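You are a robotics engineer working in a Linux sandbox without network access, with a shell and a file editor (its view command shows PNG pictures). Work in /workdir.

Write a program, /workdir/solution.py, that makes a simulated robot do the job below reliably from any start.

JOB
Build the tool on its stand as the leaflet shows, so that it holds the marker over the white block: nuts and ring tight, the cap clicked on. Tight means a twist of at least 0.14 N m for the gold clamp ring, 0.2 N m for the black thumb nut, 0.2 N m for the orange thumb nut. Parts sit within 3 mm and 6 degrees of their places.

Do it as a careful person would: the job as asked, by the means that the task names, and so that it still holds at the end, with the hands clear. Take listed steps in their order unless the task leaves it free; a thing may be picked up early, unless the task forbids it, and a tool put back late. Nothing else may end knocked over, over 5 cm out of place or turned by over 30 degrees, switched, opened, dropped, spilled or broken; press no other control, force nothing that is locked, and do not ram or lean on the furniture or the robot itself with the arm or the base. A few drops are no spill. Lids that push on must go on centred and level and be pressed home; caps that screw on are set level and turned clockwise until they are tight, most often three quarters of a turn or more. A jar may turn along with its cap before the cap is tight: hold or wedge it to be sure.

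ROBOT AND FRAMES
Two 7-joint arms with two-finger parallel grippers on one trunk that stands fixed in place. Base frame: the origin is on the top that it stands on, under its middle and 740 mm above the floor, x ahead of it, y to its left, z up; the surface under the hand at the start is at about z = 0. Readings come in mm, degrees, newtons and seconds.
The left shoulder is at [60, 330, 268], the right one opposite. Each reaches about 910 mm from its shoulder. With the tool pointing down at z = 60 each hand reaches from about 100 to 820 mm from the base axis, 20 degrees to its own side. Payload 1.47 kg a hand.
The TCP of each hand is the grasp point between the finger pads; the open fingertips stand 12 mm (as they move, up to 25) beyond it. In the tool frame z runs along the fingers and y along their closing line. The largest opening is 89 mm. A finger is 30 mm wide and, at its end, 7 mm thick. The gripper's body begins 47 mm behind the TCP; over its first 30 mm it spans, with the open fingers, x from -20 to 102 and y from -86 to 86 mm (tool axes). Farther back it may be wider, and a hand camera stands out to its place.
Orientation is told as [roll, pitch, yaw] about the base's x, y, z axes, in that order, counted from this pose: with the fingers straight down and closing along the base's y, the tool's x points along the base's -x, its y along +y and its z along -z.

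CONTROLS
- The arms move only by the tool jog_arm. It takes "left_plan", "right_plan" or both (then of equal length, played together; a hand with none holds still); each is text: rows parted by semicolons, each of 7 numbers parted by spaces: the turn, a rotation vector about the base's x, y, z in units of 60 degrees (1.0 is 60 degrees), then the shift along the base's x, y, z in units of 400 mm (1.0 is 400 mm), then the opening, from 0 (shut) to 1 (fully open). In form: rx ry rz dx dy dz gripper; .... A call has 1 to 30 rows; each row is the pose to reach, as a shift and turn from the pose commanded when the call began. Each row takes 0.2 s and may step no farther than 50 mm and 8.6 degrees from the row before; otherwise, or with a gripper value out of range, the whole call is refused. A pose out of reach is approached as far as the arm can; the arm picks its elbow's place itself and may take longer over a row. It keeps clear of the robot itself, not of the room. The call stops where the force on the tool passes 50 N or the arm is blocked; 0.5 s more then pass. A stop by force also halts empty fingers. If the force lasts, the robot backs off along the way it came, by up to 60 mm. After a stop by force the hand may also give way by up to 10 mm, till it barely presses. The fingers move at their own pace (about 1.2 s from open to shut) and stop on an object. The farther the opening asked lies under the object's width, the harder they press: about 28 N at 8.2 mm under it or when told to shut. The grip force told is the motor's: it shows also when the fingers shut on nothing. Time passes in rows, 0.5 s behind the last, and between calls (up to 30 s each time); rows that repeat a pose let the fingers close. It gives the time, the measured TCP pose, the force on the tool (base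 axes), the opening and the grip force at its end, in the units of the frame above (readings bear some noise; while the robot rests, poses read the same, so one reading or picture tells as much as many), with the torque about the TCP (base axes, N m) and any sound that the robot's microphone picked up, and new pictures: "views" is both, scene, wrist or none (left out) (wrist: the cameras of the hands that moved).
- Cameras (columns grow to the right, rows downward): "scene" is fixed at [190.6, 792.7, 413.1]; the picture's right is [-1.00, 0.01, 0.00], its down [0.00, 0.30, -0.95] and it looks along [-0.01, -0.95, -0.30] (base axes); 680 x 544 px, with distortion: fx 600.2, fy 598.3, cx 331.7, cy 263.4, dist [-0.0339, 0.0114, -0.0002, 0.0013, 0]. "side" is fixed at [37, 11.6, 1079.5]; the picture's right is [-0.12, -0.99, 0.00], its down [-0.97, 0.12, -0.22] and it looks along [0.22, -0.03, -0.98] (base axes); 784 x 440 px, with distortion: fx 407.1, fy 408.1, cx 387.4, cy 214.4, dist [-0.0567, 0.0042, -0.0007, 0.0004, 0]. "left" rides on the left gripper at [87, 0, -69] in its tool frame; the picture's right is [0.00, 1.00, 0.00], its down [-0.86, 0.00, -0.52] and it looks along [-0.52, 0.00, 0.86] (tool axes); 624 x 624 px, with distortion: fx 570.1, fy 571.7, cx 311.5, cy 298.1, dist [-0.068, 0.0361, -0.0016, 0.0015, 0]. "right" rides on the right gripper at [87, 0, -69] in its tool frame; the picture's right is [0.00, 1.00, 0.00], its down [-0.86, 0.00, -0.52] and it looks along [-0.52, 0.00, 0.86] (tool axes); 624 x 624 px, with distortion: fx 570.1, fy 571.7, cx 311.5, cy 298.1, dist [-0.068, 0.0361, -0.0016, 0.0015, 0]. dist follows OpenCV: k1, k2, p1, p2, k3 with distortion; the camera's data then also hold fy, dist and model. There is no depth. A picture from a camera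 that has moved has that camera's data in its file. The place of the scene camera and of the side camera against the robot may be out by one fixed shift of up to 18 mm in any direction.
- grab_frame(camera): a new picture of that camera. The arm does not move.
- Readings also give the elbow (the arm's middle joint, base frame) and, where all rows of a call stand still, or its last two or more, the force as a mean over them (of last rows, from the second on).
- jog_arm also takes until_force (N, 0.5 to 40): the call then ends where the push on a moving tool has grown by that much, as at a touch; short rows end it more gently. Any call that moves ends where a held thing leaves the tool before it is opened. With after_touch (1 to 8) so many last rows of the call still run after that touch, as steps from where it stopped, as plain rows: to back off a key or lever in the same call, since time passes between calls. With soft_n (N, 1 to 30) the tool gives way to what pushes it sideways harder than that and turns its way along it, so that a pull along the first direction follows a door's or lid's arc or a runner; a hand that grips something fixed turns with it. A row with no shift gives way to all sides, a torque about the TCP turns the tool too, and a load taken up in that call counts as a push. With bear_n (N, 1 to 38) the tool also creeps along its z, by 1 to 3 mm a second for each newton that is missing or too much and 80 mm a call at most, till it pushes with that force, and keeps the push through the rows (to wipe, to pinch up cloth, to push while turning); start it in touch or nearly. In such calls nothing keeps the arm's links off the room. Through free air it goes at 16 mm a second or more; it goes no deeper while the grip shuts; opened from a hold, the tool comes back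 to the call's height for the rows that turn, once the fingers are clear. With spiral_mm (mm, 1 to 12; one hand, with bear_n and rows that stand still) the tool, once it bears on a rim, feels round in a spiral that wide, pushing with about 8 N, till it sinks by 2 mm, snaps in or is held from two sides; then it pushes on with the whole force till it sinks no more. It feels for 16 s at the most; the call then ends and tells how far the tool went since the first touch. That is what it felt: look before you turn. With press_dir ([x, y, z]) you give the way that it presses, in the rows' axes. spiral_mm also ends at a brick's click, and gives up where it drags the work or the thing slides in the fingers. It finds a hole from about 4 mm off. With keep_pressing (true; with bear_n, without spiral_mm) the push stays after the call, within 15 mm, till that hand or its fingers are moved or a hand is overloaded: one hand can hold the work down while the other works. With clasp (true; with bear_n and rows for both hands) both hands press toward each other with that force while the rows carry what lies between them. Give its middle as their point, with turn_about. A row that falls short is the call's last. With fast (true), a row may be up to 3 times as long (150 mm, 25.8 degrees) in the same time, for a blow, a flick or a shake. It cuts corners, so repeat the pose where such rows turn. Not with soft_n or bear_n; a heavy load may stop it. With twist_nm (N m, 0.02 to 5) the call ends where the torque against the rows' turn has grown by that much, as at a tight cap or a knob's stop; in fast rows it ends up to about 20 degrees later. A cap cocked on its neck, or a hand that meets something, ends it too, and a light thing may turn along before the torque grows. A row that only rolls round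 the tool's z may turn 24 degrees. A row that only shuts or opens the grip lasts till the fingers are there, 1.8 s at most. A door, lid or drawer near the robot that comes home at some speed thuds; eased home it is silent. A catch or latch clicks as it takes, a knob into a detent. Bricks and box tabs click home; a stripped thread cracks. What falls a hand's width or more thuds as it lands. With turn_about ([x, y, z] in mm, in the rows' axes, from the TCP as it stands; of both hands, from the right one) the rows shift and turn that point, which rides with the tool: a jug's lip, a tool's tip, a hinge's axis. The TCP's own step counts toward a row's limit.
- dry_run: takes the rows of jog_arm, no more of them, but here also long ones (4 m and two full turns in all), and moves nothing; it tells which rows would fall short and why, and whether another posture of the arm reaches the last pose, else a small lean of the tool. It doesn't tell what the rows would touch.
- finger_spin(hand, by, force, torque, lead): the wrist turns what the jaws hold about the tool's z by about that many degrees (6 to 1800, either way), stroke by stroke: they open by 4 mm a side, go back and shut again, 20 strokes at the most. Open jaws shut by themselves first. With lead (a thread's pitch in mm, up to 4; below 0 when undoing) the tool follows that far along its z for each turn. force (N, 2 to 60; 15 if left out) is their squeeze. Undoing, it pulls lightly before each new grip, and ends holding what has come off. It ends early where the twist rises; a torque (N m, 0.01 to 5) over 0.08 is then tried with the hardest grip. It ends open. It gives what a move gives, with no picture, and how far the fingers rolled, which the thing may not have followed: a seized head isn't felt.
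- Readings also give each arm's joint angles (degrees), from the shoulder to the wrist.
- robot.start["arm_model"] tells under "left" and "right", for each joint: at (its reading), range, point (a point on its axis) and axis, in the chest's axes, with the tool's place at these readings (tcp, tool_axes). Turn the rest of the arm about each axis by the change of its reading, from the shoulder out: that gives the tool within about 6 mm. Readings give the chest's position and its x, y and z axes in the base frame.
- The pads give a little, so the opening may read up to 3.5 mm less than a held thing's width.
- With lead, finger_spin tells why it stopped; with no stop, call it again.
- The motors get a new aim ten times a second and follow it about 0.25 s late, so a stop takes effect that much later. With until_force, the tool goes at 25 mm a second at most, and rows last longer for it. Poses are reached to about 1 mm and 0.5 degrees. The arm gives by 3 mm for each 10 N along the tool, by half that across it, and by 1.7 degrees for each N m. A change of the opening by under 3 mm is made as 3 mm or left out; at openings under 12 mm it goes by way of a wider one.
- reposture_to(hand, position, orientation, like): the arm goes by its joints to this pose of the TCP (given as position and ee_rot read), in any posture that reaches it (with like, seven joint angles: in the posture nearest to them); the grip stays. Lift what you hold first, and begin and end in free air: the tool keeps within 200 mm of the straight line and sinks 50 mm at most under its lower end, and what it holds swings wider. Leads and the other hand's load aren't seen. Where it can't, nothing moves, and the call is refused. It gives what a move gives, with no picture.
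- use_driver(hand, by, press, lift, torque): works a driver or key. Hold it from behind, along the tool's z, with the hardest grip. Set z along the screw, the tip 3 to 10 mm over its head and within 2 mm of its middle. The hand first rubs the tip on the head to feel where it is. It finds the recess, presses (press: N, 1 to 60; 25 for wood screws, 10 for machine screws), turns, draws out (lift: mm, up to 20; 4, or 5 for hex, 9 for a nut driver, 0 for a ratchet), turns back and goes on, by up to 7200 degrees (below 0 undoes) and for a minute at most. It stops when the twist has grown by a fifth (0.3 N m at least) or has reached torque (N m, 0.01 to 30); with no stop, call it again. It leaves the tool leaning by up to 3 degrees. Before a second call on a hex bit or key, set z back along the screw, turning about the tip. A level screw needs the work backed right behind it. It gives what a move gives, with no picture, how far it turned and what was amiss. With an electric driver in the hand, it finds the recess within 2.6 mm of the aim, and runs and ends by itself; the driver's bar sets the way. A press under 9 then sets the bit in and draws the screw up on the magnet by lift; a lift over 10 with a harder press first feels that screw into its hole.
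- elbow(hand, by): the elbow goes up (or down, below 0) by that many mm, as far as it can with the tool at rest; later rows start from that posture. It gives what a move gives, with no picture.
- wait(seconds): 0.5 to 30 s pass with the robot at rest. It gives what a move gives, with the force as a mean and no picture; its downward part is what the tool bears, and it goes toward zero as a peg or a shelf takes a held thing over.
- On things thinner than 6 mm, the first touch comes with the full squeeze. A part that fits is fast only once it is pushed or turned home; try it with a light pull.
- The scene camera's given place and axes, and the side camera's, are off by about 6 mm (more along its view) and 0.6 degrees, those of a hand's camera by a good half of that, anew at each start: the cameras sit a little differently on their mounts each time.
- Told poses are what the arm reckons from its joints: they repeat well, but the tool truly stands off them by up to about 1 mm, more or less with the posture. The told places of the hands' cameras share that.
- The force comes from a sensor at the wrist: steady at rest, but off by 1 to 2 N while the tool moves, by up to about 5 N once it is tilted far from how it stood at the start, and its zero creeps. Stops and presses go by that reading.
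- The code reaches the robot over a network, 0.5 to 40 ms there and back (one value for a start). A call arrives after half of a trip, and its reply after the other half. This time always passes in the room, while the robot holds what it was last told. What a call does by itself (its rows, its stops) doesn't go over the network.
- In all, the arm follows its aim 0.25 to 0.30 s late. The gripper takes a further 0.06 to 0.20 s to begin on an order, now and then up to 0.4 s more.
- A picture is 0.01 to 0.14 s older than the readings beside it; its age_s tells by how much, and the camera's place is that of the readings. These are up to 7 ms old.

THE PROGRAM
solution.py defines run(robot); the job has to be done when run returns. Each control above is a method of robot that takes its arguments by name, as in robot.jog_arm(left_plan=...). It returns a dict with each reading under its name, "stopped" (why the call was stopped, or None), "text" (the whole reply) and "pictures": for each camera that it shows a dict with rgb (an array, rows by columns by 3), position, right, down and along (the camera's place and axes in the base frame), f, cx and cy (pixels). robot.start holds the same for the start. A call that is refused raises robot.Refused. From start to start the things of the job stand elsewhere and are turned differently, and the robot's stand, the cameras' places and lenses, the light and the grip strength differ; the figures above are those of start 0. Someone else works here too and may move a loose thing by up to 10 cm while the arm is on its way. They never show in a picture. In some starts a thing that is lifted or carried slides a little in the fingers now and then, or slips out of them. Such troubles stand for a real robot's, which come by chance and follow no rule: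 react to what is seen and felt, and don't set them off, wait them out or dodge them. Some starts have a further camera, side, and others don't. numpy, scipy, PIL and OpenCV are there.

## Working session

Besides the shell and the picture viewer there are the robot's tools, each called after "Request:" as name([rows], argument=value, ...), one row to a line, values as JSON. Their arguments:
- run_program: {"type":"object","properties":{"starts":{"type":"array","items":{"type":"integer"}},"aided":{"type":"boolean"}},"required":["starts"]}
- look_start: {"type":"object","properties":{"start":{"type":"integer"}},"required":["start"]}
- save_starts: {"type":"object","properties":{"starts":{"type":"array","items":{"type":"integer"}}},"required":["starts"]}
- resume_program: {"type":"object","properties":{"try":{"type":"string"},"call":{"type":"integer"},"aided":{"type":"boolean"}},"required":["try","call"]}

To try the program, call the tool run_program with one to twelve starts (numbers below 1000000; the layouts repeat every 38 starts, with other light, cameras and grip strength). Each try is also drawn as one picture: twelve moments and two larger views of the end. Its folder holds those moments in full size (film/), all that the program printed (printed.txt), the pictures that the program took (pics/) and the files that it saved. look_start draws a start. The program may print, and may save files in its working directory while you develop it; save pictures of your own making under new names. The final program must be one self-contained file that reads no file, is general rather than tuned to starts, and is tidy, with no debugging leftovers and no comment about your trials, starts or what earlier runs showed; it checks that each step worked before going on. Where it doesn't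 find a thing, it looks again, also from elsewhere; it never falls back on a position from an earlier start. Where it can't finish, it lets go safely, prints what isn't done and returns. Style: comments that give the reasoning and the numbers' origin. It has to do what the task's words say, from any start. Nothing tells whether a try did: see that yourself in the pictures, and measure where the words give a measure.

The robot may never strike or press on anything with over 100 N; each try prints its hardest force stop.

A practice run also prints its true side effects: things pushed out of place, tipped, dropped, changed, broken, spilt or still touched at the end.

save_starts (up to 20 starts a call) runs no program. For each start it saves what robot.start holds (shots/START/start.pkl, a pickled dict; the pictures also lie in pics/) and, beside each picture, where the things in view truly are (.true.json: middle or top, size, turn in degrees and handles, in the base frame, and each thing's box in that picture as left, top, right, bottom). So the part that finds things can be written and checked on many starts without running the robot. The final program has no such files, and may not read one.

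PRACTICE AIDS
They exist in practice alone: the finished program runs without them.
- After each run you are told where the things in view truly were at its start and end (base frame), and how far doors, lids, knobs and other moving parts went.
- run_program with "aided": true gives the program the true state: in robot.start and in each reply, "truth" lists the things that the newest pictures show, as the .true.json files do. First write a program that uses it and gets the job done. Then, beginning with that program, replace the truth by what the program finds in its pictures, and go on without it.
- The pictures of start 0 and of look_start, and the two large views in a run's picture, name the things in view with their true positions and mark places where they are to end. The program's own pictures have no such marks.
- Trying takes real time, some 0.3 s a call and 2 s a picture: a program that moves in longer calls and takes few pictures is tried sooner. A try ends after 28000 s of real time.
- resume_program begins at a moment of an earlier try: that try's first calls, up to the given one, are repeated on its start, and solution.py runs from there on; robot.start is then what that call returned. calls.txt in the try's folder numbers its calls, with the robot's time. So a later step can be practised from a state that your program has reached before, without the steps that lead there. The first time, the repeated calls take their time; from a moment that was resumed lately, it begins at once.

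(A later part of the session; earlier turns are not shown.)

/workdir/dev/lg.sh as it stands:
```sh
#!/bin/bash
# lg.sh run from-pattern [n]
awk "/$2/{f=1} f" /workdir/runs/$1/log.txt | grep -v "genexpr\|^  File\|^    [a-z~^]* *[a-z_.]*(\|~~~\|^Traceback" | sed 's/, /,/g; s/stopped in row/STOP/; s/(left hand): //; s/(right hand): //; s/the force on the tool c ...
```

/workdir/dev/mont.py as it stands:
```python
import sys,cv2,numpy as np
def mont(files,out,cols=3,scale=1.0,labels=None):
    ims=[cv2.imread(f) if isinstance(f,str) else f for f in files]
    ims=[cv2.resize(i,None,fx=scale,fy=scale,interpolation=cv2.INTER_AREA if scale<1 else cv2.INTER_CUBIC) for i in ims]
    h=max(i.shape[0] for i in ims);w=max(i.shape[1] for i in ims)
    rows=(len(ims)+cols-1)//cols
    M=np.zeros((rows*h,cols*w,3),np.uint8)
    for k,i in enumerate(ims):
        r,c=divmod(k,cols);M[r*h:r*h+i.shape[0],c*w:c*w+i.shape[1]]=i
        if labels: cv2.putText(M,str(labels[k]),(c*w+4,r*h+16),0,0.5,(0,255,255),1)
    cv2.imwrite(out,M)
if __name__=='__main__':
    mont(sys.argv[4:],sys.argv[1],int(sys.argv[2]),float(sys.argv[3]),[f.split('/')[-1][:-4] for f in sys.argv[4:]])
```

```bash
cd /workdir; cat src/b_shapes.py; ls runs/031* 
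```

```text
# ---------------------------------------------------------------- wire models

class Shape:
    """A rigid thing in its own frame: points along its edges, and convex solids that hide them.

    Every point has a tangent and a weight. A point with a radius lies on a
    cylinder's axis and stands for the cylinder's outline, wherever the eye is.
    """

    def __init__(self, gap=1.5):
        self.gap = gap
        self.rows = np.zeros((0, 8))
        self.corners = []

    def line(self, a, b, weight=1.0, radius=0.0):
        a, b = np.array(a, float), np.array(b, float)
        count = max(2, round(norm(b - a) / self.gap))
        rows = np.tile(np.r_[a, (b - a) / norm(b - a), radius, weight], (count, 1))
        rows[:, :3] += np.outer(np.arange(1, count + 1) / (count + 1), b - a)
        self.rows = np.r_[self.rows, rows]

    def loop(self, points, weight=1.0):
        for a, b in zip(points, np.roll(points, -1, 0)):
            self.line(a, b, weight)

    def circle(self, x, y, z, r, weight=1.0):
        a = np.linspace(0, 2 * np.pi, max(24, round(2 * np.pi * r / self.gap)), endpoint=False)
        zero = 0 * a
        self.rows = np.r_[self.rows, np.c_[x + r * np.cos(a), y + r * np.sin(a), z + zero,
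                                           -np.sin(a), np.cos(a), zero, zero, weight + zero]]

    def box(self, x0, x1, y0, y1, z0, z1, foot=0.3):
        """The foot counts less, as the shadow on the table blurs it."""
        low, high = rectangle(x0, x1, y0, y1, z0), rectangle(x0, x1, y0, y1, z1)
        self.loop(low, foot)
        self.loop(high)
        for a, b in zip(low, high):
            self.line(a, b)
        self.corners.append(np.r_[low, high])

    def cylinder(self, x, y, r, z0, z1, top=1.0, foot=0.3, side=1.0):
        for sign in (-1, 1):
            self.line((x, y, z0), (x, y, z1), side, sign * r)
        self.circle(x, y, z0, r, foot)
        self.circle(x, y, z1, r, top)
        self.corners.append(np.r_[hoop(r, z0), hoop(r, z1)] + (x, y, 0))

    def pin(self, x, y, r, z0, z1):
        """A stud or rod: its end tapers over 2.5 mm to half its width."""
        self.cylinder(x, y, r, z0, z1 - 2.5, top=0, foot=0)
        self.circle(x, y, z1, r / 2, 0.3)

    def edges(self):
        return self.rows[self.rows[:, 7] > 0]

    def solids(self):
        return [faces_of(c) for c in self.corners]

    def skins(self):
        return [skin_of(c, 2.5 * self.gap) for c in self.corners]

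    def skin(self):
        return np.concatenate(self.skins)

    def bounds(self):
        """The box round each solid, as its lowest and highest corner."""
        return np.array([(c.min(0), c.max(0)) for c in self.corners])

    def middle(self):
        return (self.bounds.min((0, 1)) + self.bounds.max((0, 1))) / 2

    def radius(self):
        return norm(self.skin - self.middle).max()

    def outline(self, eye):
        """The edge points as they appear from an eye given in the shape's frame."""
        point, tangent, radius = self.edges[:, :3], self.edges[:, 3:6], self.edges[:, 6]
        across = eye - point
        across -= tangent * (across * tangent).sum(1)[:, None]
        distance = np.maximum(norm(across), np.abs(radius) + 1)
        across /= distance[:, None]
        sine = np.abs(radius) / distance
        return (point + (radius * np.sqrt(1 - sine ** 2))[:, None] * np.cross(tangent, across)
                + (np.abs(radius) * sine)[:, None] * across)


STUDS = (-115.0, -60.0)     # along the stand, whose x runs from the studs to the peg
STUD_TOP = 107.0
PEG = 85.0
PLATE_TOP = 12.0


def stand_shape():
    s = Shape(2.5)
    s.box(-154.3, 154.3, -59.2, 59.2, 0, PLATE_TOP, foot=0)
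    s.loop(rectangle(-45, 45, -53, -37, PLATE_TOP + 0.2), 1.5)       # the label
    s.loop(rectangle(-42, 42, -47, -43, PLATE_TOP + 0.2), 0)         # its print
    for x, y in itertools.product((-144, 144), (-49, 49)):
        s.circle(x, y, PLATE_TOP + 0.5, 4.5, 0.3)                   # the screws
    for x in STUDS:
        s.cylinder(x, 0, 2.7, PLATE_TOP, 92, top=0, foot=0, side=0.5)
        s.pin(x, 0, 2.9, 92, STUD_TOP)
    s.box(PEG - 8, PEG + 8, -6, 6, PLATE_TOP, 18)
    return s


def rack_shape():
    s = Shape(2.5)
    s.box(-115, 115, -29.9, 29.9, 0, 20, foot=0)
    s.cylinder(90, 0, 13.9, 20, 60)                                  # the marker's cup
    for x in (-95, -55):
        s.circle(x, 0, 20, 3.3, 0)                                   # the rods' holes
    for x in (-20, 15, 50):
        s.cylinder(x, 0, 2.5, 20, 28, top=0, foot=0, side=0)         # the pegs
    return s


def easel_shape():
    """The leaflet, 428 mm wide, leans back at 60 degrees on a foot 190 mm deep."""
    s = Shape(4)
    sheet = np.array([(0, -214, 3), (0, 214, 3), (150, 214, 265), (150, -214, 265)], float)
    s.loop(sheet)
    s.corners.append(np.r_[sheet, sheet + (0, 0, 5), rectangle(0, 190, -214, 214, 0)])
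    return s


COLUMNS = ((60, -330), (60, 330))


def trunk_shape():
    """The robot's fixed parts: the camera mast, which leans back, and a column under each shoulder."""
    s = Shape(3)
    s.cylinder(0, 0, 48, 0, 100)
    s.box(-118, 76, -27, 27, 100, 124)
    s.corners.append(np.r_[hoop(20, 124), hoop(20, 900) - (215, 0, 0)])
    for column in COLUMNS:
        s.cylinder(*column, 64, 0, 14)
        s.cylinder(*column, 49, 14, 315)
    return s


CORNERS = ((313, -470), (313, 467))     # from the stand's middle, in the base's axes


def corner_shape():
    """The room in a back corner of the bench where a spool may be kept."""
    s = Shape(4)
    s.cylinder(0, 0, 106, 0, 72)
    return s


def walls_shape():
    """From the stand's middle, in the base's axes: the back wall is 460 mm on, the side wall 915 mm right."""
    s = Shape(12)
    s.box(445, 446, -900, 900, 0, 800)
    s.box(-700, 445, -901, -900, 0, 800)
    return s


def mount_shape():
    s = Shape()
    s.cylinder(0, 0, 27.8, 0, 9.9, top=0.5, foot=0.5)
    s.cylinder(0, 0, 24.5, 20, 24.3, foot=0)
    s.box(-11.05, 11.05, -8.05, 8.05, 24.3, 33.2, foot=0.5)          # the key for the block
    return s


def block_shape():
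    """Its ends slope, and its top is a wave across the width; two stripes lie near the +x end."""
    s = Shape(2)
    profile = [(-27, 30.2), (-20, 32.2), (-13.5, 35.2), (-7, 38.2), (0, 40.2), (7, 40.2),
               (13.5, 38.9), (20, 37.5), (27, 37)]
    ends = [np.array([(sign * (45 - 0.255 * z), y, z) for y, z in [(-27, 0)] + profile + [(27, 0)]])
            for sign in (-1, 1)]
    for end in ends:
        for k in range(len(end) - 1):
            s.line(end[k], end[k + 1], 1.0 if k in (0, len(end) - 2) else 0.3)
        s.line(end[0], end[-1], 0.6)
    for k in (0, 1, -2, -1):
        s.line(ends[0][k], ends[1][k], 0.6 if k in (0, -1) else 1.0)
    s.corners.append(np.concatenate([end[[0, 1, 6, -2, -1]] for end in ends]))
    return s


def post_shape():
    """A 25 mm profile with a slot in each face and a bore."""
    s = Shape(1.2)
    for quarter, y in itertools.product(range(4), (-1, 1)):
        T = pose(yaw=90 * quarter)
        for a, b, weight in (((12.45, 3 * y, 75), (12.45, 11.4 * y, 75), 1),
                             ((12.45, 3 * y, 0), (12.45, 11.4 * y, 0), 0.3),
                             ((7.15, 0, 75), (7.15, 2.6 * y, 75), 1),
                             ((7.15, 2.9 * y, 75), (10.2, 5.6 * y, 75), 1),
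                             ((12.45, 3 * y, 0), (12.45, 3 * y, 75), 0.25),
                             ((12.45, 11.4 * y, 0), (12.45, 11.4 * y, 75), 0.25)):
            s.line(*carry(T, [a, b]), weight)
    s.circle(0, 0, 75, 3.15)
    s.corners.append(np.r_[rectangle(-12.45, 12.45, -11.4, 11.4, 0), rectangle(-11.4, 11.4, -12.45, 12.45, 0),
                           rectangle(-12.45, 12.45, -11.4, 11.4, 75), rectangle(-11.4, 11.4, -12.45, 12.45, 75)])
    return s


BAR_HOLES = (-84.6, -29.6)  # along the body, whose x runs from the bar to the foot
ROD_HOLE = (78.4, 14.0)
COLUMN_STUD = 57.4


def body_shape():
    s = Shape(2)
    s.box(-101.4, -10.9, -16.85, 16.85, 0, 13.8)                     # bar
    s.box(64.3, 101.3, -23.9, 23.9, 0, 23.8)                         # foot
    s.box(50.6, 64.3, -11.4, 11.4, 0, 88.8)                          # column
    s.pin(COLUMN_STUD, 0, 2.95, 88.8, 108)
    for x in BAR_HOLES:
        s.circle(x, 0, 13.8, 3.3)
    for y in (-1, 1):
        s.circle(ROD_HOLE[0], y * ROD_HOLE[1], 23.8, 3.1)
        s.line((-10.9, 8.85 * y, 14.9), (50.6, 8.85 * y, 69.4))      # strut
        s.line((0, 8.85 * y, 1.9), (50.6, 8.85 * y, 46.7))
    s.corners.append(np.array([(x, y, z) for y in (-8.85, 8.85)
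                               for x, z in ((-10.9, 0), (-10.9, 14.9), (50.6, 69.4), (50.6, 46.7), (-2, 0))]))
    return s


def nut_shape():
    s = Shape(1.2)
    s.cylinder(0, 0, 12.9, 5, 14.3, foot=0.15)
    s.circle(0, 0, 15, 3.2, 1.5)
    s.cylinder(0, 0, 7, 0, 5, top=0, foot=1, side=0.5)               # the steel hub
    s.circle(0, 0, 0, 3.2, 1.5)
    return s


def ring_shape():
    s = Shape(1.2)
    s.cylinder(0, 0, 13.4, 0.5, 14, top=0, foot=0.15, side=0.5)
    s.circle(0, 0, 15.2, 13.0)
    s.circle(0, 0, 15.2, 6.2, 1.5)
    s.circle(0, 0, 0, 9.7, 1.5)                                      # the thread's mouth
    return s


CARRIAGE_HOLES = -25.7
HOLDER = 23.3


def carriage_shape():
    s = Shape()
    s.box(-36.5, -13.9, -23.85, 23.85, 0, 29.7)                      # sliding block
    s.box(-13.9, 14, -8.8, 8.8, 0, 25.5)                             # arm
    s.cylinder(HOLDER, 0, 13, 0, 29.9)
    s.cylinder(HOLDER, 0, 9.45, 29.9, 36)                            # the thread for the ring
    s.circle(HOLDER, 0, 36, 7.05)
    for y in (-1, 1):
        s.circle(CARRIAGE_HOLES, y * ROD_HOLE[1], 29.7, 3.3)
    return s


def plate_shape():
    s = Shape()
    s.box(-22, 22, -24, 24, 0, 11.9)
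    for x, y in ((-11, 0), (10, -14), (10, 14)):
        s.circle(x, y, 11.9, 3.35)
    return s


def rod_shape():
    s = Shape()
    s.cylinder(0, 0, 3, 2, 93, top=0, foot=0)
    for z in (0.5, 94.5):
        s.circle(0, 0, z, 2, 0.3)
    return s


def spring_shape():
    s = Shape()
    s.cylinder(0, 0, 5.2, 0, 34, top=0.5, foot=0.5)
    return s


def marker_shape():
    """From the tip up: nib, cone, barrel with its collar, and the red end that takes the cap."""
    s = Shape()
    s.cylinder(0, 0, 2.3, 0, 7, top=0.3, foot=0.3)
    s.cylinder(0, 0, 3.3, 7, 15, top=0, foot=0)
    s.cylinder(0, 0, 5.2, 15, 37, top=0, foot=0.5)
    for z, r in ((26, 5.2), (30, 5.2), (63.5, 6), (65, 6)):          # red bands
        s.circle(0, 0, z, r)
    s.cylinder(0, 0, 6.55, 37, 40, top=0.5, foot=0.5)
    s.cylinder(0, 0, 6, 40, 97, top=0.3, foot=0)
    s.cylinder(0, 0, 5.1, 97.3, 120.5, top=0, foot=1)
    s.circle(0, 0, 121.4, 4.7)
    return s


def cap_shape():
    s = Shape()
    s.cylinder(0, 0, 7.3, 0, 47.5, top=0, foot=1)
    s.circle(0, 0, 0, 5.4, 1.5)                                      # its mouth
    s.circle(0, 0, 49, 6.4)
    return s


SHAPES = {"stand": stand_shape(), "rack": rack_shape(), "easel": easel_shape(), "corner": corner_shape(),
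          "trunk": trunk_shape(), "walls": walls_shape(), "mount": mount_shape(),
          "block": block_shape(), "post": post_shape(), "body": body_shape(), "black nut": nut_shape(),
          "orange nut": nut_shape(), "ring": ring_shape(), "carriage": carriage_shape(),
          "plate": plate_shape(), "rod": rod_shape(), "spring": spring_shape(), "marker": marker_shape(),
          "cap": cap_shape()}

FULL_OPENING = 88.8


def fingertip(opening):
    """How far the tips stand beyond the TCP: each finger swings on a 55 mm link."""
    return np.sqrt(55 ** 2 - (opening / 2 - 9) ** 2) - 30


def open_fingers_shape():
    """The outline of the fully open fingers against the table, in the tool frame."""
    s = Shape(0.6)
    for y in (-1, 1):
        s.line((-15.55, 44.9 * y, -12), (-15.55, 44.9 * y, 9))       # the pad's far edge
        s.line((-12, 44.9 * y, 11.95), (12, 44.9 * y, 11.95))        # the pad's end
        s.line((15, 46.4 * y, 11.03), (15, 50.4 * y, 11.03), 3)      # the finger's end
        s.line((15, 52.06 * y, 6), (15, 52.06 * y, 11))              # its outer edge
    s.middle = np.zeros(3)
    return s


OPEN_FINGERS = open_fingers_shape()


def hand_boxes(opening):
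    """Boxes (lowest and highest corner, tool frame) round the gripper; the first two are the pads."""
    half, tip = opening / 2, fingertip(opening)
    finger = [((-15.5, half, tip - 41), (15.5, half + 6.5, tip)),
              ((-10, half + 6.5, tip - 41), (10, half + 14, tip - 7)),
              ((-15, min(half + 2, 30), -47), (15, half + 22, tip - 39)),
              ((-9, half + 10, -75), (9, 54 + 0.39 * opening, tip - 56))]
    boxes = []
    for low, high in finger:
        boxes += [(low, high), ((low[0], -high[1], low[2]), (high[0], -low[1], high[2]))]
    return np.array(boxes + [((-22, -53, -80), (31, 53, -47)),       # palm
                             ((-38, -53, -230), (38, 53, -80)),      # housing and flange
                             ((-57, -18, -121), (-30, 18, -81)),     # box on the far side
                             ((38, -8, -128), (80, 8, -85)),         # stalk
                             ((73, -16, -101), (112, 16, -64))], float)      # camera

runs/031_start11:
calls.txt
film
film.png
fits.pkl
log.txt
pics
printed.txt
solution.py
state_0.pkl
state_1.pkl
state_10.pkl
state_11.pkl
state_12.pkl
state_13.pkl
state_14.pkl
state_15.pkl
state_16.pkl
state_2.pkl
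state_3.pkl
state_4.pkl
state_5.pkl
state_6.pkl
state_7.pkl
state_8.pkl
state_9.pkl
state_end.pkl
state_find106.pkl
truth.pkl

runs/031_start12:
calls.txt
film
film.png
fits.pkl
log.txt
pics
printed.txt
solution.py
state_0.pkl
state_1.pkl
state_end.pkl
truth.pkl

runs/031_start13:
calls.txt
film
film.png
fits.pkl
log.txt
pics
printed.txt
solution.py
state_0.pkl
state_1.pkl
state_2.pkl
state_3.pkl
state_4.pkl
state_5.pkl
state_6.pkl
state_7.pkl
state_8.pkl
state_9.pkl
state_end.pkl
state_find42.pkl
truth.pkl

runs/031_start14:
calls.txt
film
film.png
fits.pkl
log.txt
pics
printed.txt
solution.py
state_0.pkl
state_1.pkl
state_10.pkl
state_11.pkl
state_12.pkl
state_13.pkl
state_14.pkl
state_15.pkl
state_16.pkl
state_2.pkl
state_3.pkl
state_4.pkl
state_5.pkl
state_6.pkl
state_7.pkl
state_8.pkl
state_9.pkl
state_end.pkl
state_find147.pkl
state_find604.pkl
state_find698.pkl
truth.pkl
```

```bash
cd /workdir; W=230 dev/lg.sh 031_start14 "STEP 16" 110; cat /tmp/mc_n0.txt /tmp/mc_n1.txt | cut -c1-260
```

```text
STEP 16 cap at call 954
  PLAN cap cost 0.8 (0.4s) right pick 0.2 pitch 0 graze False open 31 thing [396.0 -307.1 20.0 y-77.8 t0.0] spot None
  #955 t1613/2210 jog r 2  [290.5,-61.5,264.4] [-0.1,-0.1,-91.7] F [-0.6,0.0,-0.6] M [0.02,-0.12,-0.01] w 31.6 0.0
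  #956 t1616/2212 rep r 1  [396.3,-307.2,183.9] [0.1,-0.3,102.2] F [-1.0,0.0,-0.8] M [0.03,-0.18,-0.01] w 31.6 0.1
  #957 look right
    fit relocate rack sup 0.98 d [ 0.76  0.06 -0.  ] [-0.   -0.   -0.18]
    fit relocate cap sup 0.70 d [0.38 0.13 0.  ] [ 0.17 -0.57  0.04]
  #958 t1618/2214 jog r 4  [396.7,-307.8,98.0] [-0.5,-0.2,102.2] F [-0.8,-0.3,-0.9] M [0.06,-0.16,0.0] w 31.6 0.1
  #959 t1620/2216 jog r 8 {'until_force': 8} [396.9,-307.2,68.7] [-0.4,-0.3,102.2] F [-0.6,-0.3,-0.7] M [0.07,-0.12,0.0] w 31.6 0.1
  #960 t1621/2217 jog r 2  [396.9,-307.2,68.7] [-0.4,-0.3,102.2] F [-0.6,-0.3,-0.7] M [0.06,-0.11,-0.01] w 15.1 25.5
  #961 look right
    fit take cap sup 0.64 d [ 0.3   0.15 -0.  ] [-0.    0.   -0.01]
    fit take cap sup 0.67 d [-0.02 -0.02  0.01] [-0.14 -0.04  0.01]
  #962 t1623/2220 jog r 6  [396.4,-307.3,184.5] [-0.4,-0.2,102.2] F [-1.0,-0.4,-0.7] M [0.08,-0.18,-0.01] w 15.1 25.3
 > install cap
  #963 t1625/2222 rep r 1  [284.2,-61.1,292.3] [0.4,-0.1,88.5] F [-0.8,-0.5,-0.7] M [0.11,-0.16,-0.01] w 15.1 24.7
  #964 look right
    fit measure_hold cap sup 0.63 d [-0.09  0.15  0.01] [-0.05 -0.33 -0.  ]
    fit measure_work stand sup 0.59 d [ 0.21 -0.22 -0.  ] [-0.   -0.    0.05]
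    fit measure_work marker sup 0.30 d [ 0.17 -0.42 -0.  ] [ 0. -0. -0.]
 > lower cap
  #965 t1626/2224 jog r 2  [285.0,-62.2,262.0] [0.4,-0.1,88.5] F [-0.8,-0.4,-0.9] M [0.08,-0.15,0.0] w 15.1 25.5
  #966 t1628/2227 jog r 15 {'until_force': 6} [286.0,-61.9,252.3] [0.2,-0.1,88.4] F [-0.7,-0.3,0.2] M [0.04,-0.15,-0.01] w 15.1 24.5 STOP 8 force
  #967 look right
    fit measure_hold cap sup 0.61 d [ 0.   -0.03 -0.  ] [ 0.03 -0.12 -0.  ]
  #968 t1646/2274 jog r 2 {'bear_n': 8,'spiral_mm': 2.5} [285.1,-61.3,250.9] [-0.1,-0.7,87.2] F [-0.3,-0.8,7.4] M [0.05,-0.21,0.0] w 15.1 24.3 the right tool went since the first touch: [-0.8,0.3,-0.7]
  #969 t1647/2276 jog r 2  [283.6,-63.3,252.2] [0.3,-0.1,89.2] F [-0.8,-0.5,-0.4] M [0.1,-0.14,-0.01] w 15.1 24.7
  #970 t1648/2280 jog r 12 {'until_force': 6} [285.7,-61.5,251.5] [0.3,-0.1,88.2] F [-1.2,-0.4,0.8] M [0.04,-0.18,0.0] w 15.1 24.8 STOP 5 force
  #971 look right
    fit measure_hold cap sup 0.44 d [-0.03  0.33  0.  ] [-0.07 -0.13  0.  ]
  #972 t1666/2331 jog r 2 {'bear_n': 8,'spiral_mm': 2.5} [284.6,-61.6,250.9] [-0.2,-0.6,87.3] F [0.1,-0.4,7.2] M [0.04,-0.16,0.0] w 15.1 24.2 the right tool went since the first touch: [-1.3,-0.2,-0.4]
  #973 t1666/2335 jog r 2  [283.0,-63.0,252.3] [0.9,0.0,89.3] F [-0.9,-0.3,-0.8] M [0.07,-0.18,0.0] w 15.1 23.9
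  #974 t1668/2339 jog r 12 {'until_force': 6} [286.4,-62.0,251.8] [-0.1,-0.2,88.3] F [-1.1,-0.3,0.3] M [0.04,-0.16,0.0] w 15.1 25.2 STOP 5 force
  #975 look right
    fit measure_hold cap sup 0.56 d [-0.07  0.32  0.01] [-0.1   0.01  0.  ]
  #976 t1685/2391 jog r 2 {'bear_n': 8,'spiral_mm': 2.5} [284.6,-61.5,250.7] [-0.6,-0.3,87.4] F [0.0,-0.4,7.5] M [0.05,-0.18,0.0] w 15.1 24.9 the right tool went since the first touch: [-1.3,0.0,-0.3]
  #977 t1686/2394 jog r 2  [284.7,-64.3,253.0] [0.5,-0.1,88.9] F [-0.9,-0.4,-0.8] M [0.1,-0.16,0.0] w 15.1 24.3
  #978 t1688/2398 jog r 12 {'until_force': 6} [286.3,-61.2,252.6] [0.4,-0.2,88.4] F [-1.2,-0.8,0.7] M [0.1,-0.19,0.0] w 15.1 24.2 STOP 5 force
  #979 look right
    fit measure_hold cap sup 0.47 d [ 0.08 -0.08  0.  ] [ 0.08  0.32 -0.01]
  #980 t1705/2456 jog r 2 {'bear_n': 8,'spiral_mm': 2.5} [285.3,-58.7,251.1] [0.1,-0.6,88.1] F [-0.5,-2.2,8.3] M [-0.08,-0.15,0.0] w 15.1 24.6 the right tool went since the first touch: [-0.8,2.4,-1.0]
  #981 t1706/2459 jog r 2  [284.4,-62.4,253.2] [0.1,-0.1,88.6] F [-1.0,-0.2,-0.9] M [0.06,-0.18,-0.01] w 15.1 24.4
  #982 t1708/2463 jog r 13 {'until_force': 6} [285.3,-62.2,252.4] [0.0,-0.1,88.6] F [-1.0,-0.3,0.7] M [0.03,-0.17,0.0] w 15.1 24.8 STOP 6 force
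  #983 look right
    fit measure_hold cap sup 0.52 d [ 0.12 -0.16  0.  ] [ 0.06  0.47 -0.01]
  #984 t1725/2518 jog r 2 {'bear_n': 8,'spiral_mm': 2.5} [284.4,-64.8,250.9] [0.0,-0.4,89.3] F [0.0,1.0,6.6] M [0.15,-0.26,0.01] w 15.1 25.1 the right tool went since the first touch: [-0.1,-2.5,-0.9]
PRINT the cap does not go in
 > recover
  #985 t1726/2520 jog r 3  [283.4,-66.8,289.8] [0.5,-0.3,88.7] F [-0.9,-0.2,-0.6] M [0.05,-0.15,0.0] w 15.1 25.1
 > set_down
  #986 t1728/2523 rep r 1  [395.9,-308.1,183.5] [-0.6,-0.2,102.2] F [-1.0,-0.1,-1.0] M [0.04,-0.18,0.0] w 15.1 24.7
  #987 look right
    fit measure_hold cap sup 0.65 d [0.03 0.05 0.  ] [-0.08  0.31  0.01]
  #988 t1729/2525 jog r 3  [397.1,-308.2,114.0] [-0.7,-0.8,102.2] F [-1.3,-0.2,-0.9] M [0.06,-0.23,0.0] w 15.1 24.8
  #989 t1732/2528 jog r 11 {'until_force': 6} [397.0,-307.4,74.8] [-0.6,-0.8,102.2] F [-0.9,-0.4,-0.6] M [0.08,-0.17,0.0] w 15.1 25.0
  #990 t1734/2531 jog r 11 {'until_force': 3} [397.0,-307.3,68.8] [-0.6,-0.8,102.2] F [-1.0,-0.6,-0.3] M [0.1,-0.15,0.0] w 15.1 25.4 STOP 9 force
  #991 t1736/2532 jog r 2  [397.0,-307.3,68.7] [-0.6,-0.8,102.2] F [-0.8,-0.6,-1.0] M [0.12,-0.14,0.0] w 31.3 0.0
  #992 t1737/2533 jog r 6  [395.7,-308.6,183.0] [-0.7,-0.8,102.2] F [-1.0,-0.3,-0.8] M [0.07,-0.18,-0.01] w 31.3 0.1
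  PLAN cap cost 0.8 (0.3s) right pick 0.2 pitch 0 graze False open 31 thing [397.3 -306.6 20.0 y-77.9 t0.6] spot None
  #993 t1742/2537 rep r 1  [395.6,-306.8,183.8] [0.5,0.2,-78.0] F [-1.1,-0.6,-0.9] M [0.11,-0.18,0.0] w 31.3 0.1
  #994 look right
    fit relocate rack sup 0.96 d [-0.83  0.46 -0.  ] [0.   0.   0.08]
    fit relocate cap sup 0.72 d [ 0.26 -0.16  0.  ] [-0.44  0.89 -0.01]
  #995 t1743/2539 jog r 4  [396.9,-305.8,97.9] [-0.5,-0.2,-77.9] F [-0.9,-0.2,-0.8] M [0.05,-0.18,0.0] w 31.3 0.1
  #996 t1745/2541 jog r 8 {'until_force': 8} [396.8,-305.8,68.7] [-0.5,-0.2,-77.9] F [-1.1,-0.2,-0.8] M [0.05,-0.2,0.0] w 31.3 0.0
  #997 t1747/2542 jog r 2  [396.9,-305.8,68.7] [-0.5,-0.2,-77.9] F [-1.1,-0.1,-0.7] M [0.03,-0.19,0.0] w 15.1 25.3
  #998 look right
    fit take cap sup 0.63 d [-0.25 -0.02  0.  ] [-0.  0. -0.]
    fit take cap sup 0.63 d [-0.03 -0.   -0.  ] [ 0.18 -0.02 -0.  ]
  #999 t1749/2546 jog r 6  [395.7,-306.3,184.3] [-0.5,-0.2,-77.9] F [-0.9,-0.1,-1.0] M [0.04,-0.17,0.0] w 15.1 24.7
 > install cap
  #1000 t1751/2548 rep r 1  [285.0,-61.5,291.8] [-0.2,0.2,-91.9] F [-0.8,-0.4,-0.8] M [0.08,-0.15,-0.01] w 15.1 24.7
  #1001 look right
    fit measure_hold cap sup 0.69 d [0.   0.11 0.  ] [ 0.01 -0.05  0.  ]
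    fit measure_work stand sup 0.59 d [-0.28  0.25 -0.  ] [ 0.    0.   -0.03]
    fit measure_work marker sup 0.91 d [ 2.28  0.33 -0.  ] [-0.    0.02  0.  ]
 > lower cap
  #1002 t1752/2551 jog r 2  [287.3,-60.9,262.3] [-0.2,0.2,-91.9] F [-1.2,0.0,-0.8] M [0.02,-0.2,0.0] w 15.1 24.8
  #1003 t1756/2556 jog r 15 {'until_force': 6} [288.0,-60.9,231.1] [-0.2,0.2,-91.9] F [-0.9,-0.8,1.4] M [0.01,-0.14,0.0] w 15.1 25.6
  #1004 t1757/2558 jog r 2  [287.7,-61.0,229.8] [-0.2,0.2,-91.9] F [-0.7,-0.1,-0.9] M [0.04,-0.14,0.0] w 23.1 0.2 heard: snap
  #1005 t1759/2560 jog r 5  [287.4,-61.3,312.3] [-0.2,0.2,-91.9] F [-0.9,0.1,-1.0] M [0.01,-0.16,0.0] w 23.1 0.1
 > press_home cap
  #1006 t1760/2561 jog r 2  [287.5,-61.2,312.2] [-0.2,0.2,-91.9] F [-1.0,0.0,-1.0] M [0.02,-0.18,-0.01] w 0.0 19.5
  #1007 t1761/2561 rep r 1  [287.4,-61.2,316.5] [-0.2,0.2,-91.9] F [-0.8,-0.3,-1.1] M [0.07,-0.15,0.0] w 0.0 19.2
  #1008 look right
    fit measure_work stand sup 0.65 d [ 0.11 -0.03 -0.  ] [ 0.    0.   -0.07]
    fit measure_work marker sup 1.00 d [ 0.    0.07 -0.  ] [-0. -0. -0.]
  #1009 t1764/2565 jog r 11 {'until_force': 5} [287.4,-60.9,266.2] [-0.2,0.1,-91.9] F [-0.9,-0.5,-0.8] M [0.09,-0.16,0.0] w 0.0 18.4
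  #1010 t1768/2569 jog r 18 {'until_force': 4} [287.8,-61.0,256.0] [-0.2,0.2,-91.9] F [-0.8,-0.4,0.2] M [0.04,-0.15,-0.01] w 0.0 19.1 STOP 15 force
  #1011 t1769/2571 jog r 4  [287.3,-61.2,316.4] [-0.2,0.2,-91.9] F [-0.8,-0.4,-1.0] M [0.08,-0.14,0.0] w 0.0 18.2
PRINT built
left [ 0.02 -0.59 -3.3 ] [-0.19  0.34  0.38]
  #1012 t1771/2573 rep r 1  [364.9,-426.8,391.8] [0.1,0.1,-143.4] F [-1.0,-0.3,-0.8] M [0.07,-0.18,0.0] w 0.0 18.4
  #1013 t1773/2574 rep r 1  [83.6,-598.5,460.1] [0.0,0.2,165.2] F [-0.8,-0.4,-0.9] M [0.08,-0.15,0.0] w 0.0 18.7
right [ 0.5  4.3 -0.8] [ 0.07  0.32 -0.25]
N 0 mou r8.7 | blo r2.8 | pos l0.1 | pos l9.2 | bod l1.2 | bla l0.6,Tl0.6:180 | bla l1.5,Tl1.2:45,U0.0 | rod l0.5,P0.5 | rod r0.8,P0.5 | car r2.4 | spr r1.0 | spr r1.2 | pla r1.1 | ora l0.7,Tr0.7:180 | mar r0.6,P0.0 | rin r9.7,Tl0.8:60 | cap r0.8,P0.0
N 2 mou l1.0 | blo r2.0 | pos l1.5 | pos l1.4 | bod l6.7/-15,l0.0 | bla l0.9,Tl0.9:180 | bla l1.5,Tl1.5:45,U0.0 | rod l0.5,P0.5 | rod r0.8,P0.5 | car l8.2/-30,l0.7 | spr l1.0 | spr l1.2 | pla l9.0/30,l0.3 | ora l0.7,Tl0.7:180 | mar l0.6,P0.0 | rin r0.8,Tr0.8:6
N 1 mou r1.0 | blo r8.0/-30,r0.0 | pos l0.9 | pos l6.9/-15,l0.1 | bod l0.0 | bla l0.6,Tl0.6:180 | bla r1.8,Tl1.2:45,U0.0 | rod l0.5,P0.5 | rod l0.8,P0.5 | car l2.2 | spr l1.0 | spr l1.2 | pla r3.1 | ora l1.5,Tl0.7:180 | mar r0.6,P0.0 | rin r2.4,Tr0.8:60 | cap 
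N 3 mou l1.0 | blo r10.4 | pos l3.0 | pos l11.2/-30,r4.2 | bod l0.0 | bla l0.6,Tr0.6:180 | bla r1.4,Tl1.2:45,U0.0 | rod r0.5,P0.5 | rod r0.8,P0.5 | car r0.7 | spr l1.0 | spr r1.2 | pla r5.5 | ora l0.7,Tr0.7:180 | mar r0.6,P0.0 | rin r1.8,Tr0.8:60 | cap r0.8,P0
N 5 mou r2.1 | blo r0.4 | pos l0.1 | pos l0.8 | bod l3.4 | bla l0.6,Tl0.6:180 | bla r1.2,Tr1.2:40,U0.0 | rod r0.5,P0.5 | rod r0.8,P0.5 | car r0.7 | spr r1.0 | spr r1.2 | pla r0.3 | ora r0.7,Tr0.7:180 | mar r0.6,P0.0 | rin r5.7,Tr0.8:60 | cap r0.8,P0.0
```

```bash
cd /workdir; W=200 dev/lg.sh 031_start14 "STEP 14" 400 | grep -v "#.* jog r [0-9]* {'twist" | awk '/STEP 16/{exit} {print}' | grep -n "fit\|STEP\|>\|PRINT\|look" | head -80; cat runs/031_start14/printed.txt | tail -40
```

```text
1:STEP 14 marker at call 820
8:  #826 look right
9:    fit relocate rack sup 0.88 d [-0.37 -0.87  0.  ] [ 0.  0. -0.]
10:    fit relocate marker sup 0.83 d [0.16 0.1  0.  ] [ 0.14  0.46 -0.  ]
14:  #830 look right
15:    fit take marker sup 0.59 d [ 0.81 -0.65  0.  ] [ 0.   -0.   -0.04]
16:    fit take marker sup 0.55 d [ 0.49  0.06 -0.01] [-0.16  0.54  0.02]
18: > install marker
20:  #833 look right
21:    fit measure_hold marker sup 0.56 d [-0.12  0.02 -0.01] [ 0.15 -0.25 -0.01]
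22:    fit measure_work stand sup 0.71 d [ 0.15  0.05 -0.  ] [ 0.  -0.   0.1]
23:    fit measure_work carriage sup 0.90 d [-0.2   0.24 -0.  ] [ 0.   -0.   -0.19]
24: > lower marker
27:  #836 look right
28:    fit measure_hold marker sup 0.38 d [ 0.02 -0.12 -0.  ] [ 0.25  0.01 -0.03]
34: > press_home marker
37:  #844 look right
38:    fit measure_work stand sup 0.65 d [ 0.64 -0.26 -0.  ] [-0.   -0.01  0.11]
39:    fit measure_work carriage sup 0.73 d [-0.59  0.43 -0.  ] [ 0.   -0.   -0.22]
44:STEP 15 ring at call 848
49:  #852 look right
50:    fit relocate ring sup 0.67 d [-0.41  0.12  0.  ] [-0.    0.    4.77]
52:  #854 look right
53:    fit relocate ring sup 0.81 d [0.03 0.22 0.  ] [0.   0.   0.94]
57:  #858 look right
58:    fit take ring sup 0.96 d [-0.03 -0.18 -0.  ] [-0.   -0.   -0.01]
59:    fit take ring sup 0.95 d [-0.03  0.01  0.02] [-0.07 -0.06  0.01]
61: > install ring
64:  #862 look right
65:    fit measure_hold ring sup 0.87 d [-0.03  0.01  0.01] [-0.01 -0.08  0.  ]
66:    fit measure_work stand sup 0.78 d [-0.06  0.09 -0.  ] [-0.    0.   -0.18]
67:    fit measure_work carriage sup 0.89 d [-0.04 -0.16 -0.  ] [ 0.   -0.   -0.07]
68: > lower ring
71:  #865 look right
72:    fit measure_hold ring sup 0.71 d [ 0.26 -0.01  0.04] [-0.04  1.32  0.01]
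79: > tighten ring
81:  #873 look right
82:    fit measure_work stand sup 0.57 d [ 0.15 -0.   -0.  ] [ 0.    0.   -0.07]
83:    fit measure_work carriage sup 0.62 d [-0.73 -0.16  0.  ] [-0.  -0.  -0.2]
115: > check ring
116:  #922 look right
117:    fit measure_work stand sup 0.61 d [-0.22  0.22 -0.  ] [ 0.    0.   -0.03]
118:    fit measure_work carriage sup 0.60 d [-0.71  0.09  0.  ] [ 0.    0.   -0.44]
119:    fit sits ring sup 0.74 d [-0.19  0.24  2.25] [-1.45 -0.75 -0.02]
120: > true_up carriage ring
122:  #924 look right
123:    fit measure_work stand sup 0.69 d [ 0.2   0.02 -0.  ] [ 0.   -0.    0.03]
124:    fit measure_work carriage sup 0.56 d [-0.19 -0.04  0.  ] [-0.    0.   -0.21]
132:  #932 look right
133:    fit measure_work stand sup 0.56 d [-0.35 -0.17 -0.  ] [0.  0.  0.2]
134:    fit measure_work carriage sup 0.35 d [ 0.01  0.06 -0.  ] [ 0.   -0.    0.01]
142:  #940 look right
143:    fit measure_work stand sup 0.57 d [ 0.11  0.16 -0.  ] [0.   0.   0.01]
144:    fit measure_work carriage sup 0.24 d [ 0.1   0.09 -0.  ] [ 0.   -0.    0.05]
152:  #948 look right
153:    fit measure_work stand sup 0.56 d [-0.16  0.11 -0.  ] [0.   0.   0.03]
154:    fit measure_work carriage sup 0.28 d [0.17 0.08 0.  ] [-0.    0.    0.05]
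#145 the body slipped out of the fingers
#154 found body [437.1 268.1 0.0 y74.2 t0.0]
#604 the rod slipped out of the fingers
#611 found rod [330.6 -213.3 3.0 y140.2 t90.0]
#696 the plate slipped out of the fingers
#709 found plate [595.5 -189.4 0.0 y-124.5 t0.0]
#984 the cap does not go in
#1011 built
```

```bash
cd /workdir; cat dev/sf.py; S=3 python dev/sf.py 031_start14 964 1001; cat src/c_vision.py | sed -n 1,200p
```

```text
"""sf.py run [call numbers...]: overlay of the logged fits -> view/a.png"""
from lib import *
from mont import mont
run=sys.argv[1]; fits,looks,cams=pickle.load(open(f"/workdir/runs/{run}/fits.pkl","rb")); ims=[];lab=[]
zoom=int(os.environ.get('Z',40)); size=int(os.environ.get('S',400))
for a in sys.argv[2:]:
    n=int(a.rstrip('r')); F=[f for f in fits if f['n']==n]
    if a.endswith('r') or not F:
        ims.append(cv2.resize(cv2.rotate((255*(picture(run,n,'')['rgb'][:,:,::-1]/255.)**.7).astype(np.uint8),cv2.ROTATE_180),(size,size),interpolation=cv2.INTER_AREA)); lab.append(a); continue
    last={}
    for f in F: last[f['who'],f['kind']]=f
    for f in last.values():
        ims.append(overlay(view_of(run,f),[(f['kind'],f['T'])]+[(k,f['T']@inverse(f['T0'])@T) for k,T in f['riders']],zoom,size)); lab.append(f"{n} {f['who']} {f['kind']} {f['sup']:.2f}")
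mont(ims,'/workdir/view/a.png',min(len(ims),int(os.environ.get('C',4))),1,lab)

# ---------------------------------------------------------------- pictures

# The hand camera's told place in the tool frame; its columns are right, down and along.
CAMERA = np.array([[0, -0.85514, -0.5184, 87], [1, 0, 0, 0], [0, -0.5184, 0.85514, -69], [0, 0, 0, 1.0]])


class View:
    """A hand camera's picture. hand.mount corrects the camera's told place on the hand.

    The place that comes with a picture is about 1 mm off the frame in which
    the tool is read and moved, so it is reckoned from the tool's instead.
    """

    def __init__(self, picture, hand, opening):
        self.hand, self.opening = hand, opening
        self.rgb = np.asarray(picture["rgb"])
        self.tool = pose(*hand.reading("position"))
        self.tool[:3, :3] = Rotation.from_matrix(
            np.c_[picture["right"], picture["down"], picture["along"]] @ CAMERA[:3, :3].T).as_matrix()
        self.focal = np.array([picture["f"], picture.get("fy", picture["f"])])
        self.centre = np.array([picture["cx"], picture["cy"]])
        self.dist = np.array(picture.get("dist", np.zeros(5)))
        self.size = np.array(self.rgb.shape[1::-1])

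    @property
    def camera(self):
        return self.tool @ CAMERA @ self.hand.mount

    @property
    def eye(self):
        return self.camera[:3, 3]

    def project(self, points):
        """Pixels and depths of base-frame points; what is behind or far aside lands off the picture."""
        local = carry(inverse(self.camera), points)
        depth = local[..., 2]
        x, y = (np.clip(local[..., k] / np.maximum(depth, 1), -0.9, 0.9) for k in (0, 1))
        k1, k2, p1, p2 = self.dist[:4]
        r2 = x * x + y * y
        radial = 1 + k1 * r2 + k2 * r2 * r2
        bent = np.stack([x * radial + 2 * p1 * x * y + p2 * (r2 + 2 * x * x),
                         y * radial + p1 * (r2 + 2 * y * y) + 2 * p2 * x * y], -1)
        return np.where(depth[..., None] > 10, bent * self.focal + self.centre, -500), depth

    def inside(self, pixels, border=6):
        return ((pixels > border) & (pixels < self.size - 1 - border)).all(-1)

    def fingers(self):
        """The fingers as solids in the tool frame, a little oversize."""
        grow = np.array([[-1.0, -0.7, -1.0], [1.0, 0.7, 1.0]])
        return [faces_of(list(itertools.product(*(box + grow).T))) for box in hand_boxes(self.opening)[:6]]

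    def behind_fingers(self, points):
        to_tool = inverse(self.tool)
        return blocked(self.fingers, carry(to_tool, points), carry(to_tool, self.eye), 0)

    def open_mask(self):
        """1 where the picture shows the room, 0 on the fingers and just beside them."""
        mask = np.ones(self.rgb.shape[:2], np.uint8)
        for box in hand_boxes(self.opening)[:6]:
            corners = carry(self.tool, list(itertools.product(*box.T)))
            cv2.fillConvexPoly(mask, cv2.convexHull(self.project(corners)[0].astype(np.int32)), 0)
        return cv2.erode(mask, np.ones((25, 25), np.uint8))

    def smooth(self):
        return cv2.GaussianBlur(self.rgb.astype(np.float32), (0, 0), 0.8)

    def slopes(self):
        """Colour steps per pixel across and down, in units of the picture's own grain."""
        slopes = [cv2.Sobel(self.smooth, cv2.CV_32F, dx, 1 - dx) / 8 for dx in (1, 0)]
        grain = max(float(np.median(norm(slopes[0][::3, ::3]))), 0.7)
        return [s / grain for s in slopes]

    def field(self):
        """The sharp edges; dividing by a blurred copy takes the soft shadows out."""
        return edge_field(100 * (self.smooth + 20) / (cv2.GaussianBlur(self.smooth, (0, 0), 3) + 20), 0.3)

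    def gold_field(self, gap):
        """The outline of yellow things, with gaps of so many pixels filled: a spring is ragged and full of glints."""
        red, green, blue = (self.smooth + 8).transpose(2, 0, 1)
        disc = cv2.getStructuringElement(cv2.MORPH_ELLIPSE, (int(gap) | 1,) * 2)
        gold = cv2.morphologyEx(np.minimum(red, 1.2 * green) / blue, cv2.MORPH_CLOSE, disc)
        return edge_field(np.dstack([100 * gold] * 2), 0.3)

    def table_colour(self):
        """The table is the large bluish area."""
        pixels = self.smooth[::6, ::6].reshape(-1, 3)
        blueness = (pixels[:, 2] - pixels[:, 0]) / (pixels.sum(1) + 60)
        return np.median(pixels[blueness >= np.percentile(blueness, 70)], 0)

    def colours(self, points):
        """The colours at those of the points that are in the picture."""
        pixels = self.project(points)[0]
        column, row = pixels[self.inside(pixels, 1)].round().astype(int).T
        return self.smooth[row, column]

    def edge_offsets(self, pixels, normals, reach):
        """For each pixel, how far along its normal the likeliest edge lies, and how clear it is (0 to 1)."""
        steps = np.arange(-reach - 0.5, reach + 0.75, 0.5)
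        along = np.c_[-normals[:, 1], normals[:, 0]]
        rise = sideways = 0
        for aside in (-1.5, 0, 1.5):
            grid = (pixels[:, None] + steps[:, None] * normals[:, None] + aside * along[:, None]).astype(np.float32)
            dx, dy = (cv2.remap(s, grid, None, cv2.INTER_CUBIC) / 3 for s in self.slopes)
            rise = rise + dx * normals[:, None, :1] + dy * normals[:, None, 1:]
            sideways = sideways + dx * along[:, None, :1] + dy * along[:, None, 1:]
        rise, sideways = norm(rise), norm(sideways)
        inner = rise[:, 1:-1]
        peaks = (inner >= rise[:, :-2]) & (inner > rise[:, 2:]) & (sideways[:, 1:-1] < 0.5 * inner + 0.7)
        merit = peaks * np.sqrt(inner) * np.exp(-0.75 * (steps[1:-1] / reach) ** 2)
        row, best = np.arange(len(pixels)), merit.argmax(1)
        before, peak, after = (rise[row, best + k] for k in range(3))
        found = merit[row, best] > 0
        offset = steps[best + 1] + 0.25 * (before - after) / np.minimum(before - 2 * peak + after, -1e-6)
        return np.where(found, offset, 0), found * np.clip((peak - 1.3) / 3, 0, 1)


class Sight:
    """The edges of a shape that a view can show, when the shape stands about at the pose T.

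    others are (shape, pose) pairs that may stand in the way.
    """

    def __init__(self, view, shape, T, others=()):
        self.view = view
        points = shape.outline(carry(inverse(T), view.eye))
        world = carry(T, points)
        pixels, depth = view.project(world)
        free = ~blocked(shape.solids, points, carry(inverse(T), view.eye))
        keep = free & view.inside(pixels)
        if shape is not OPEN_FINGERS:
            keep[keep] = ~view.behind_fingers(world[keep])
        for other, there in others:
            back = inverse(there)
            keep[keep] = ~blocked(other.solids, carry(back, world[keep]), carry(back, view.eye), -0.7)
        # An edge counts by its length in the picture, up to 2.5 pixels for each point.
        step = norm(view.project(world + 0.1 * shape.edges[:, 3:6] @ T[:3, :3].T)[0] - pixels) * 10
        keep &= step > 0.25 * view.focal[0] / np.maximum(depth, 1)
        self.points, self.tangents = points[keep], shape.edges[keep, 3:6]
        self.weight = (shape.edges[:, 7] * np.minimum(step * shape.gap / 2.5, 1))[keep]
        self.share = shape.edges[keep, 7].sum() / max(shape.edges[free, 7].sum(), 1e-9)

    def measure(self, T, reach):
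        world = carry(T, self.points)
        pixels, depth = self.view.project(world)
        tangent = self.view.project(world + 0.1 * self.tangents @ T[:3, :3].T)[0] - pixels
        normals = np.c_[-tangent[:, 1], tangent[:, 0]] / np.maximum(norm(tangent), 1e-9)[:, None]
        return (world, pixels, depth, normals) + self.view.edge_offsets(pixels, normals, reach)

    def equations(self, T, centre, reach):
        """Normal equations for the twist about the centre that lays the edges on the picture's."""
        if len(self.points) < 6:
            return np.zeros((6, 6)), np.zeros(6)
        world, pixels, depth, normals, offset, clear = self.measure(T, reach)
        view = self.view
        scaled = normals * view.focal
        push = np.c_[scaled, -(normals * (pixels - view.centre)).sum(1)] / depth[:, None] @ view.camera[:3, :3].T
        jacobian = np.c_[push, np.cross(world - centre, push)]
        weight = self.weight * clear / (1 + (offset / (0.4 * reach)) ** 2) ** 2
        return jacobian.T @ (jacobian * weight[:, None]), jacobian.T @ (weight * offset)

    def backing(self, T, reach=2):
        """The weight of those edges that the picture bears out."""
        if len(self.points) < 6:
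            return 0.0
        offset, clear = self.measure(T, reach)[4:]
        return float(self.weight @ (np.minimum(2 * clear, 1) * (np.abs(offset) < 0.6 * reach)))

    def support(self, T):
        return self.backing(T) / (self.weight.sum() + 1e-9)


ON_TABLE = (20, 20, 0.01, 0.005, 0.005, 20)      # how far a standing thing's pose is free: mm, then degrees


def fit(view, shape, T, free=ON_TABLE, reaches=(6, 4, 3, 2, 2), others=(), axes=None, riders=()):
    """Lay the shape on the edges in the view. Returns its pose and the edges' support (0 to 1).

    free is the spread expected about T, in the base's axes or in the given ones. The search
    along each edge's normal narrows by the reaches (pixels). riders are (shape, pose) pairs
    that move with the shape.
    """
    centre = carry(T, shape.middle)
    frame = np.kron(np.eye(2), np.eye(3) if axes is None else axes[:3, :3])
    prior = frame @ np.diag(np.r_[free[:3], np.radians(free[3:])] ** -2.0) @ frame.T
    group, moved, sights = [(shape, T), *riders], np.zeros(6), []
    for turn, reach in enumerate(reaches):
        if turn % 2 == 0:
            sights = [Sight(view, *member, [*others, *group[:k], *group[k + 1:]]) for k, member in enumerate(group)]
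        for _ in range(2):
            A, b = prior.copy(), -prior @ moved
            for sight, (_, at) in zip(sights, group):
                more_A, more_b = sight.equations(at, centre + moved[:3], reach)
```

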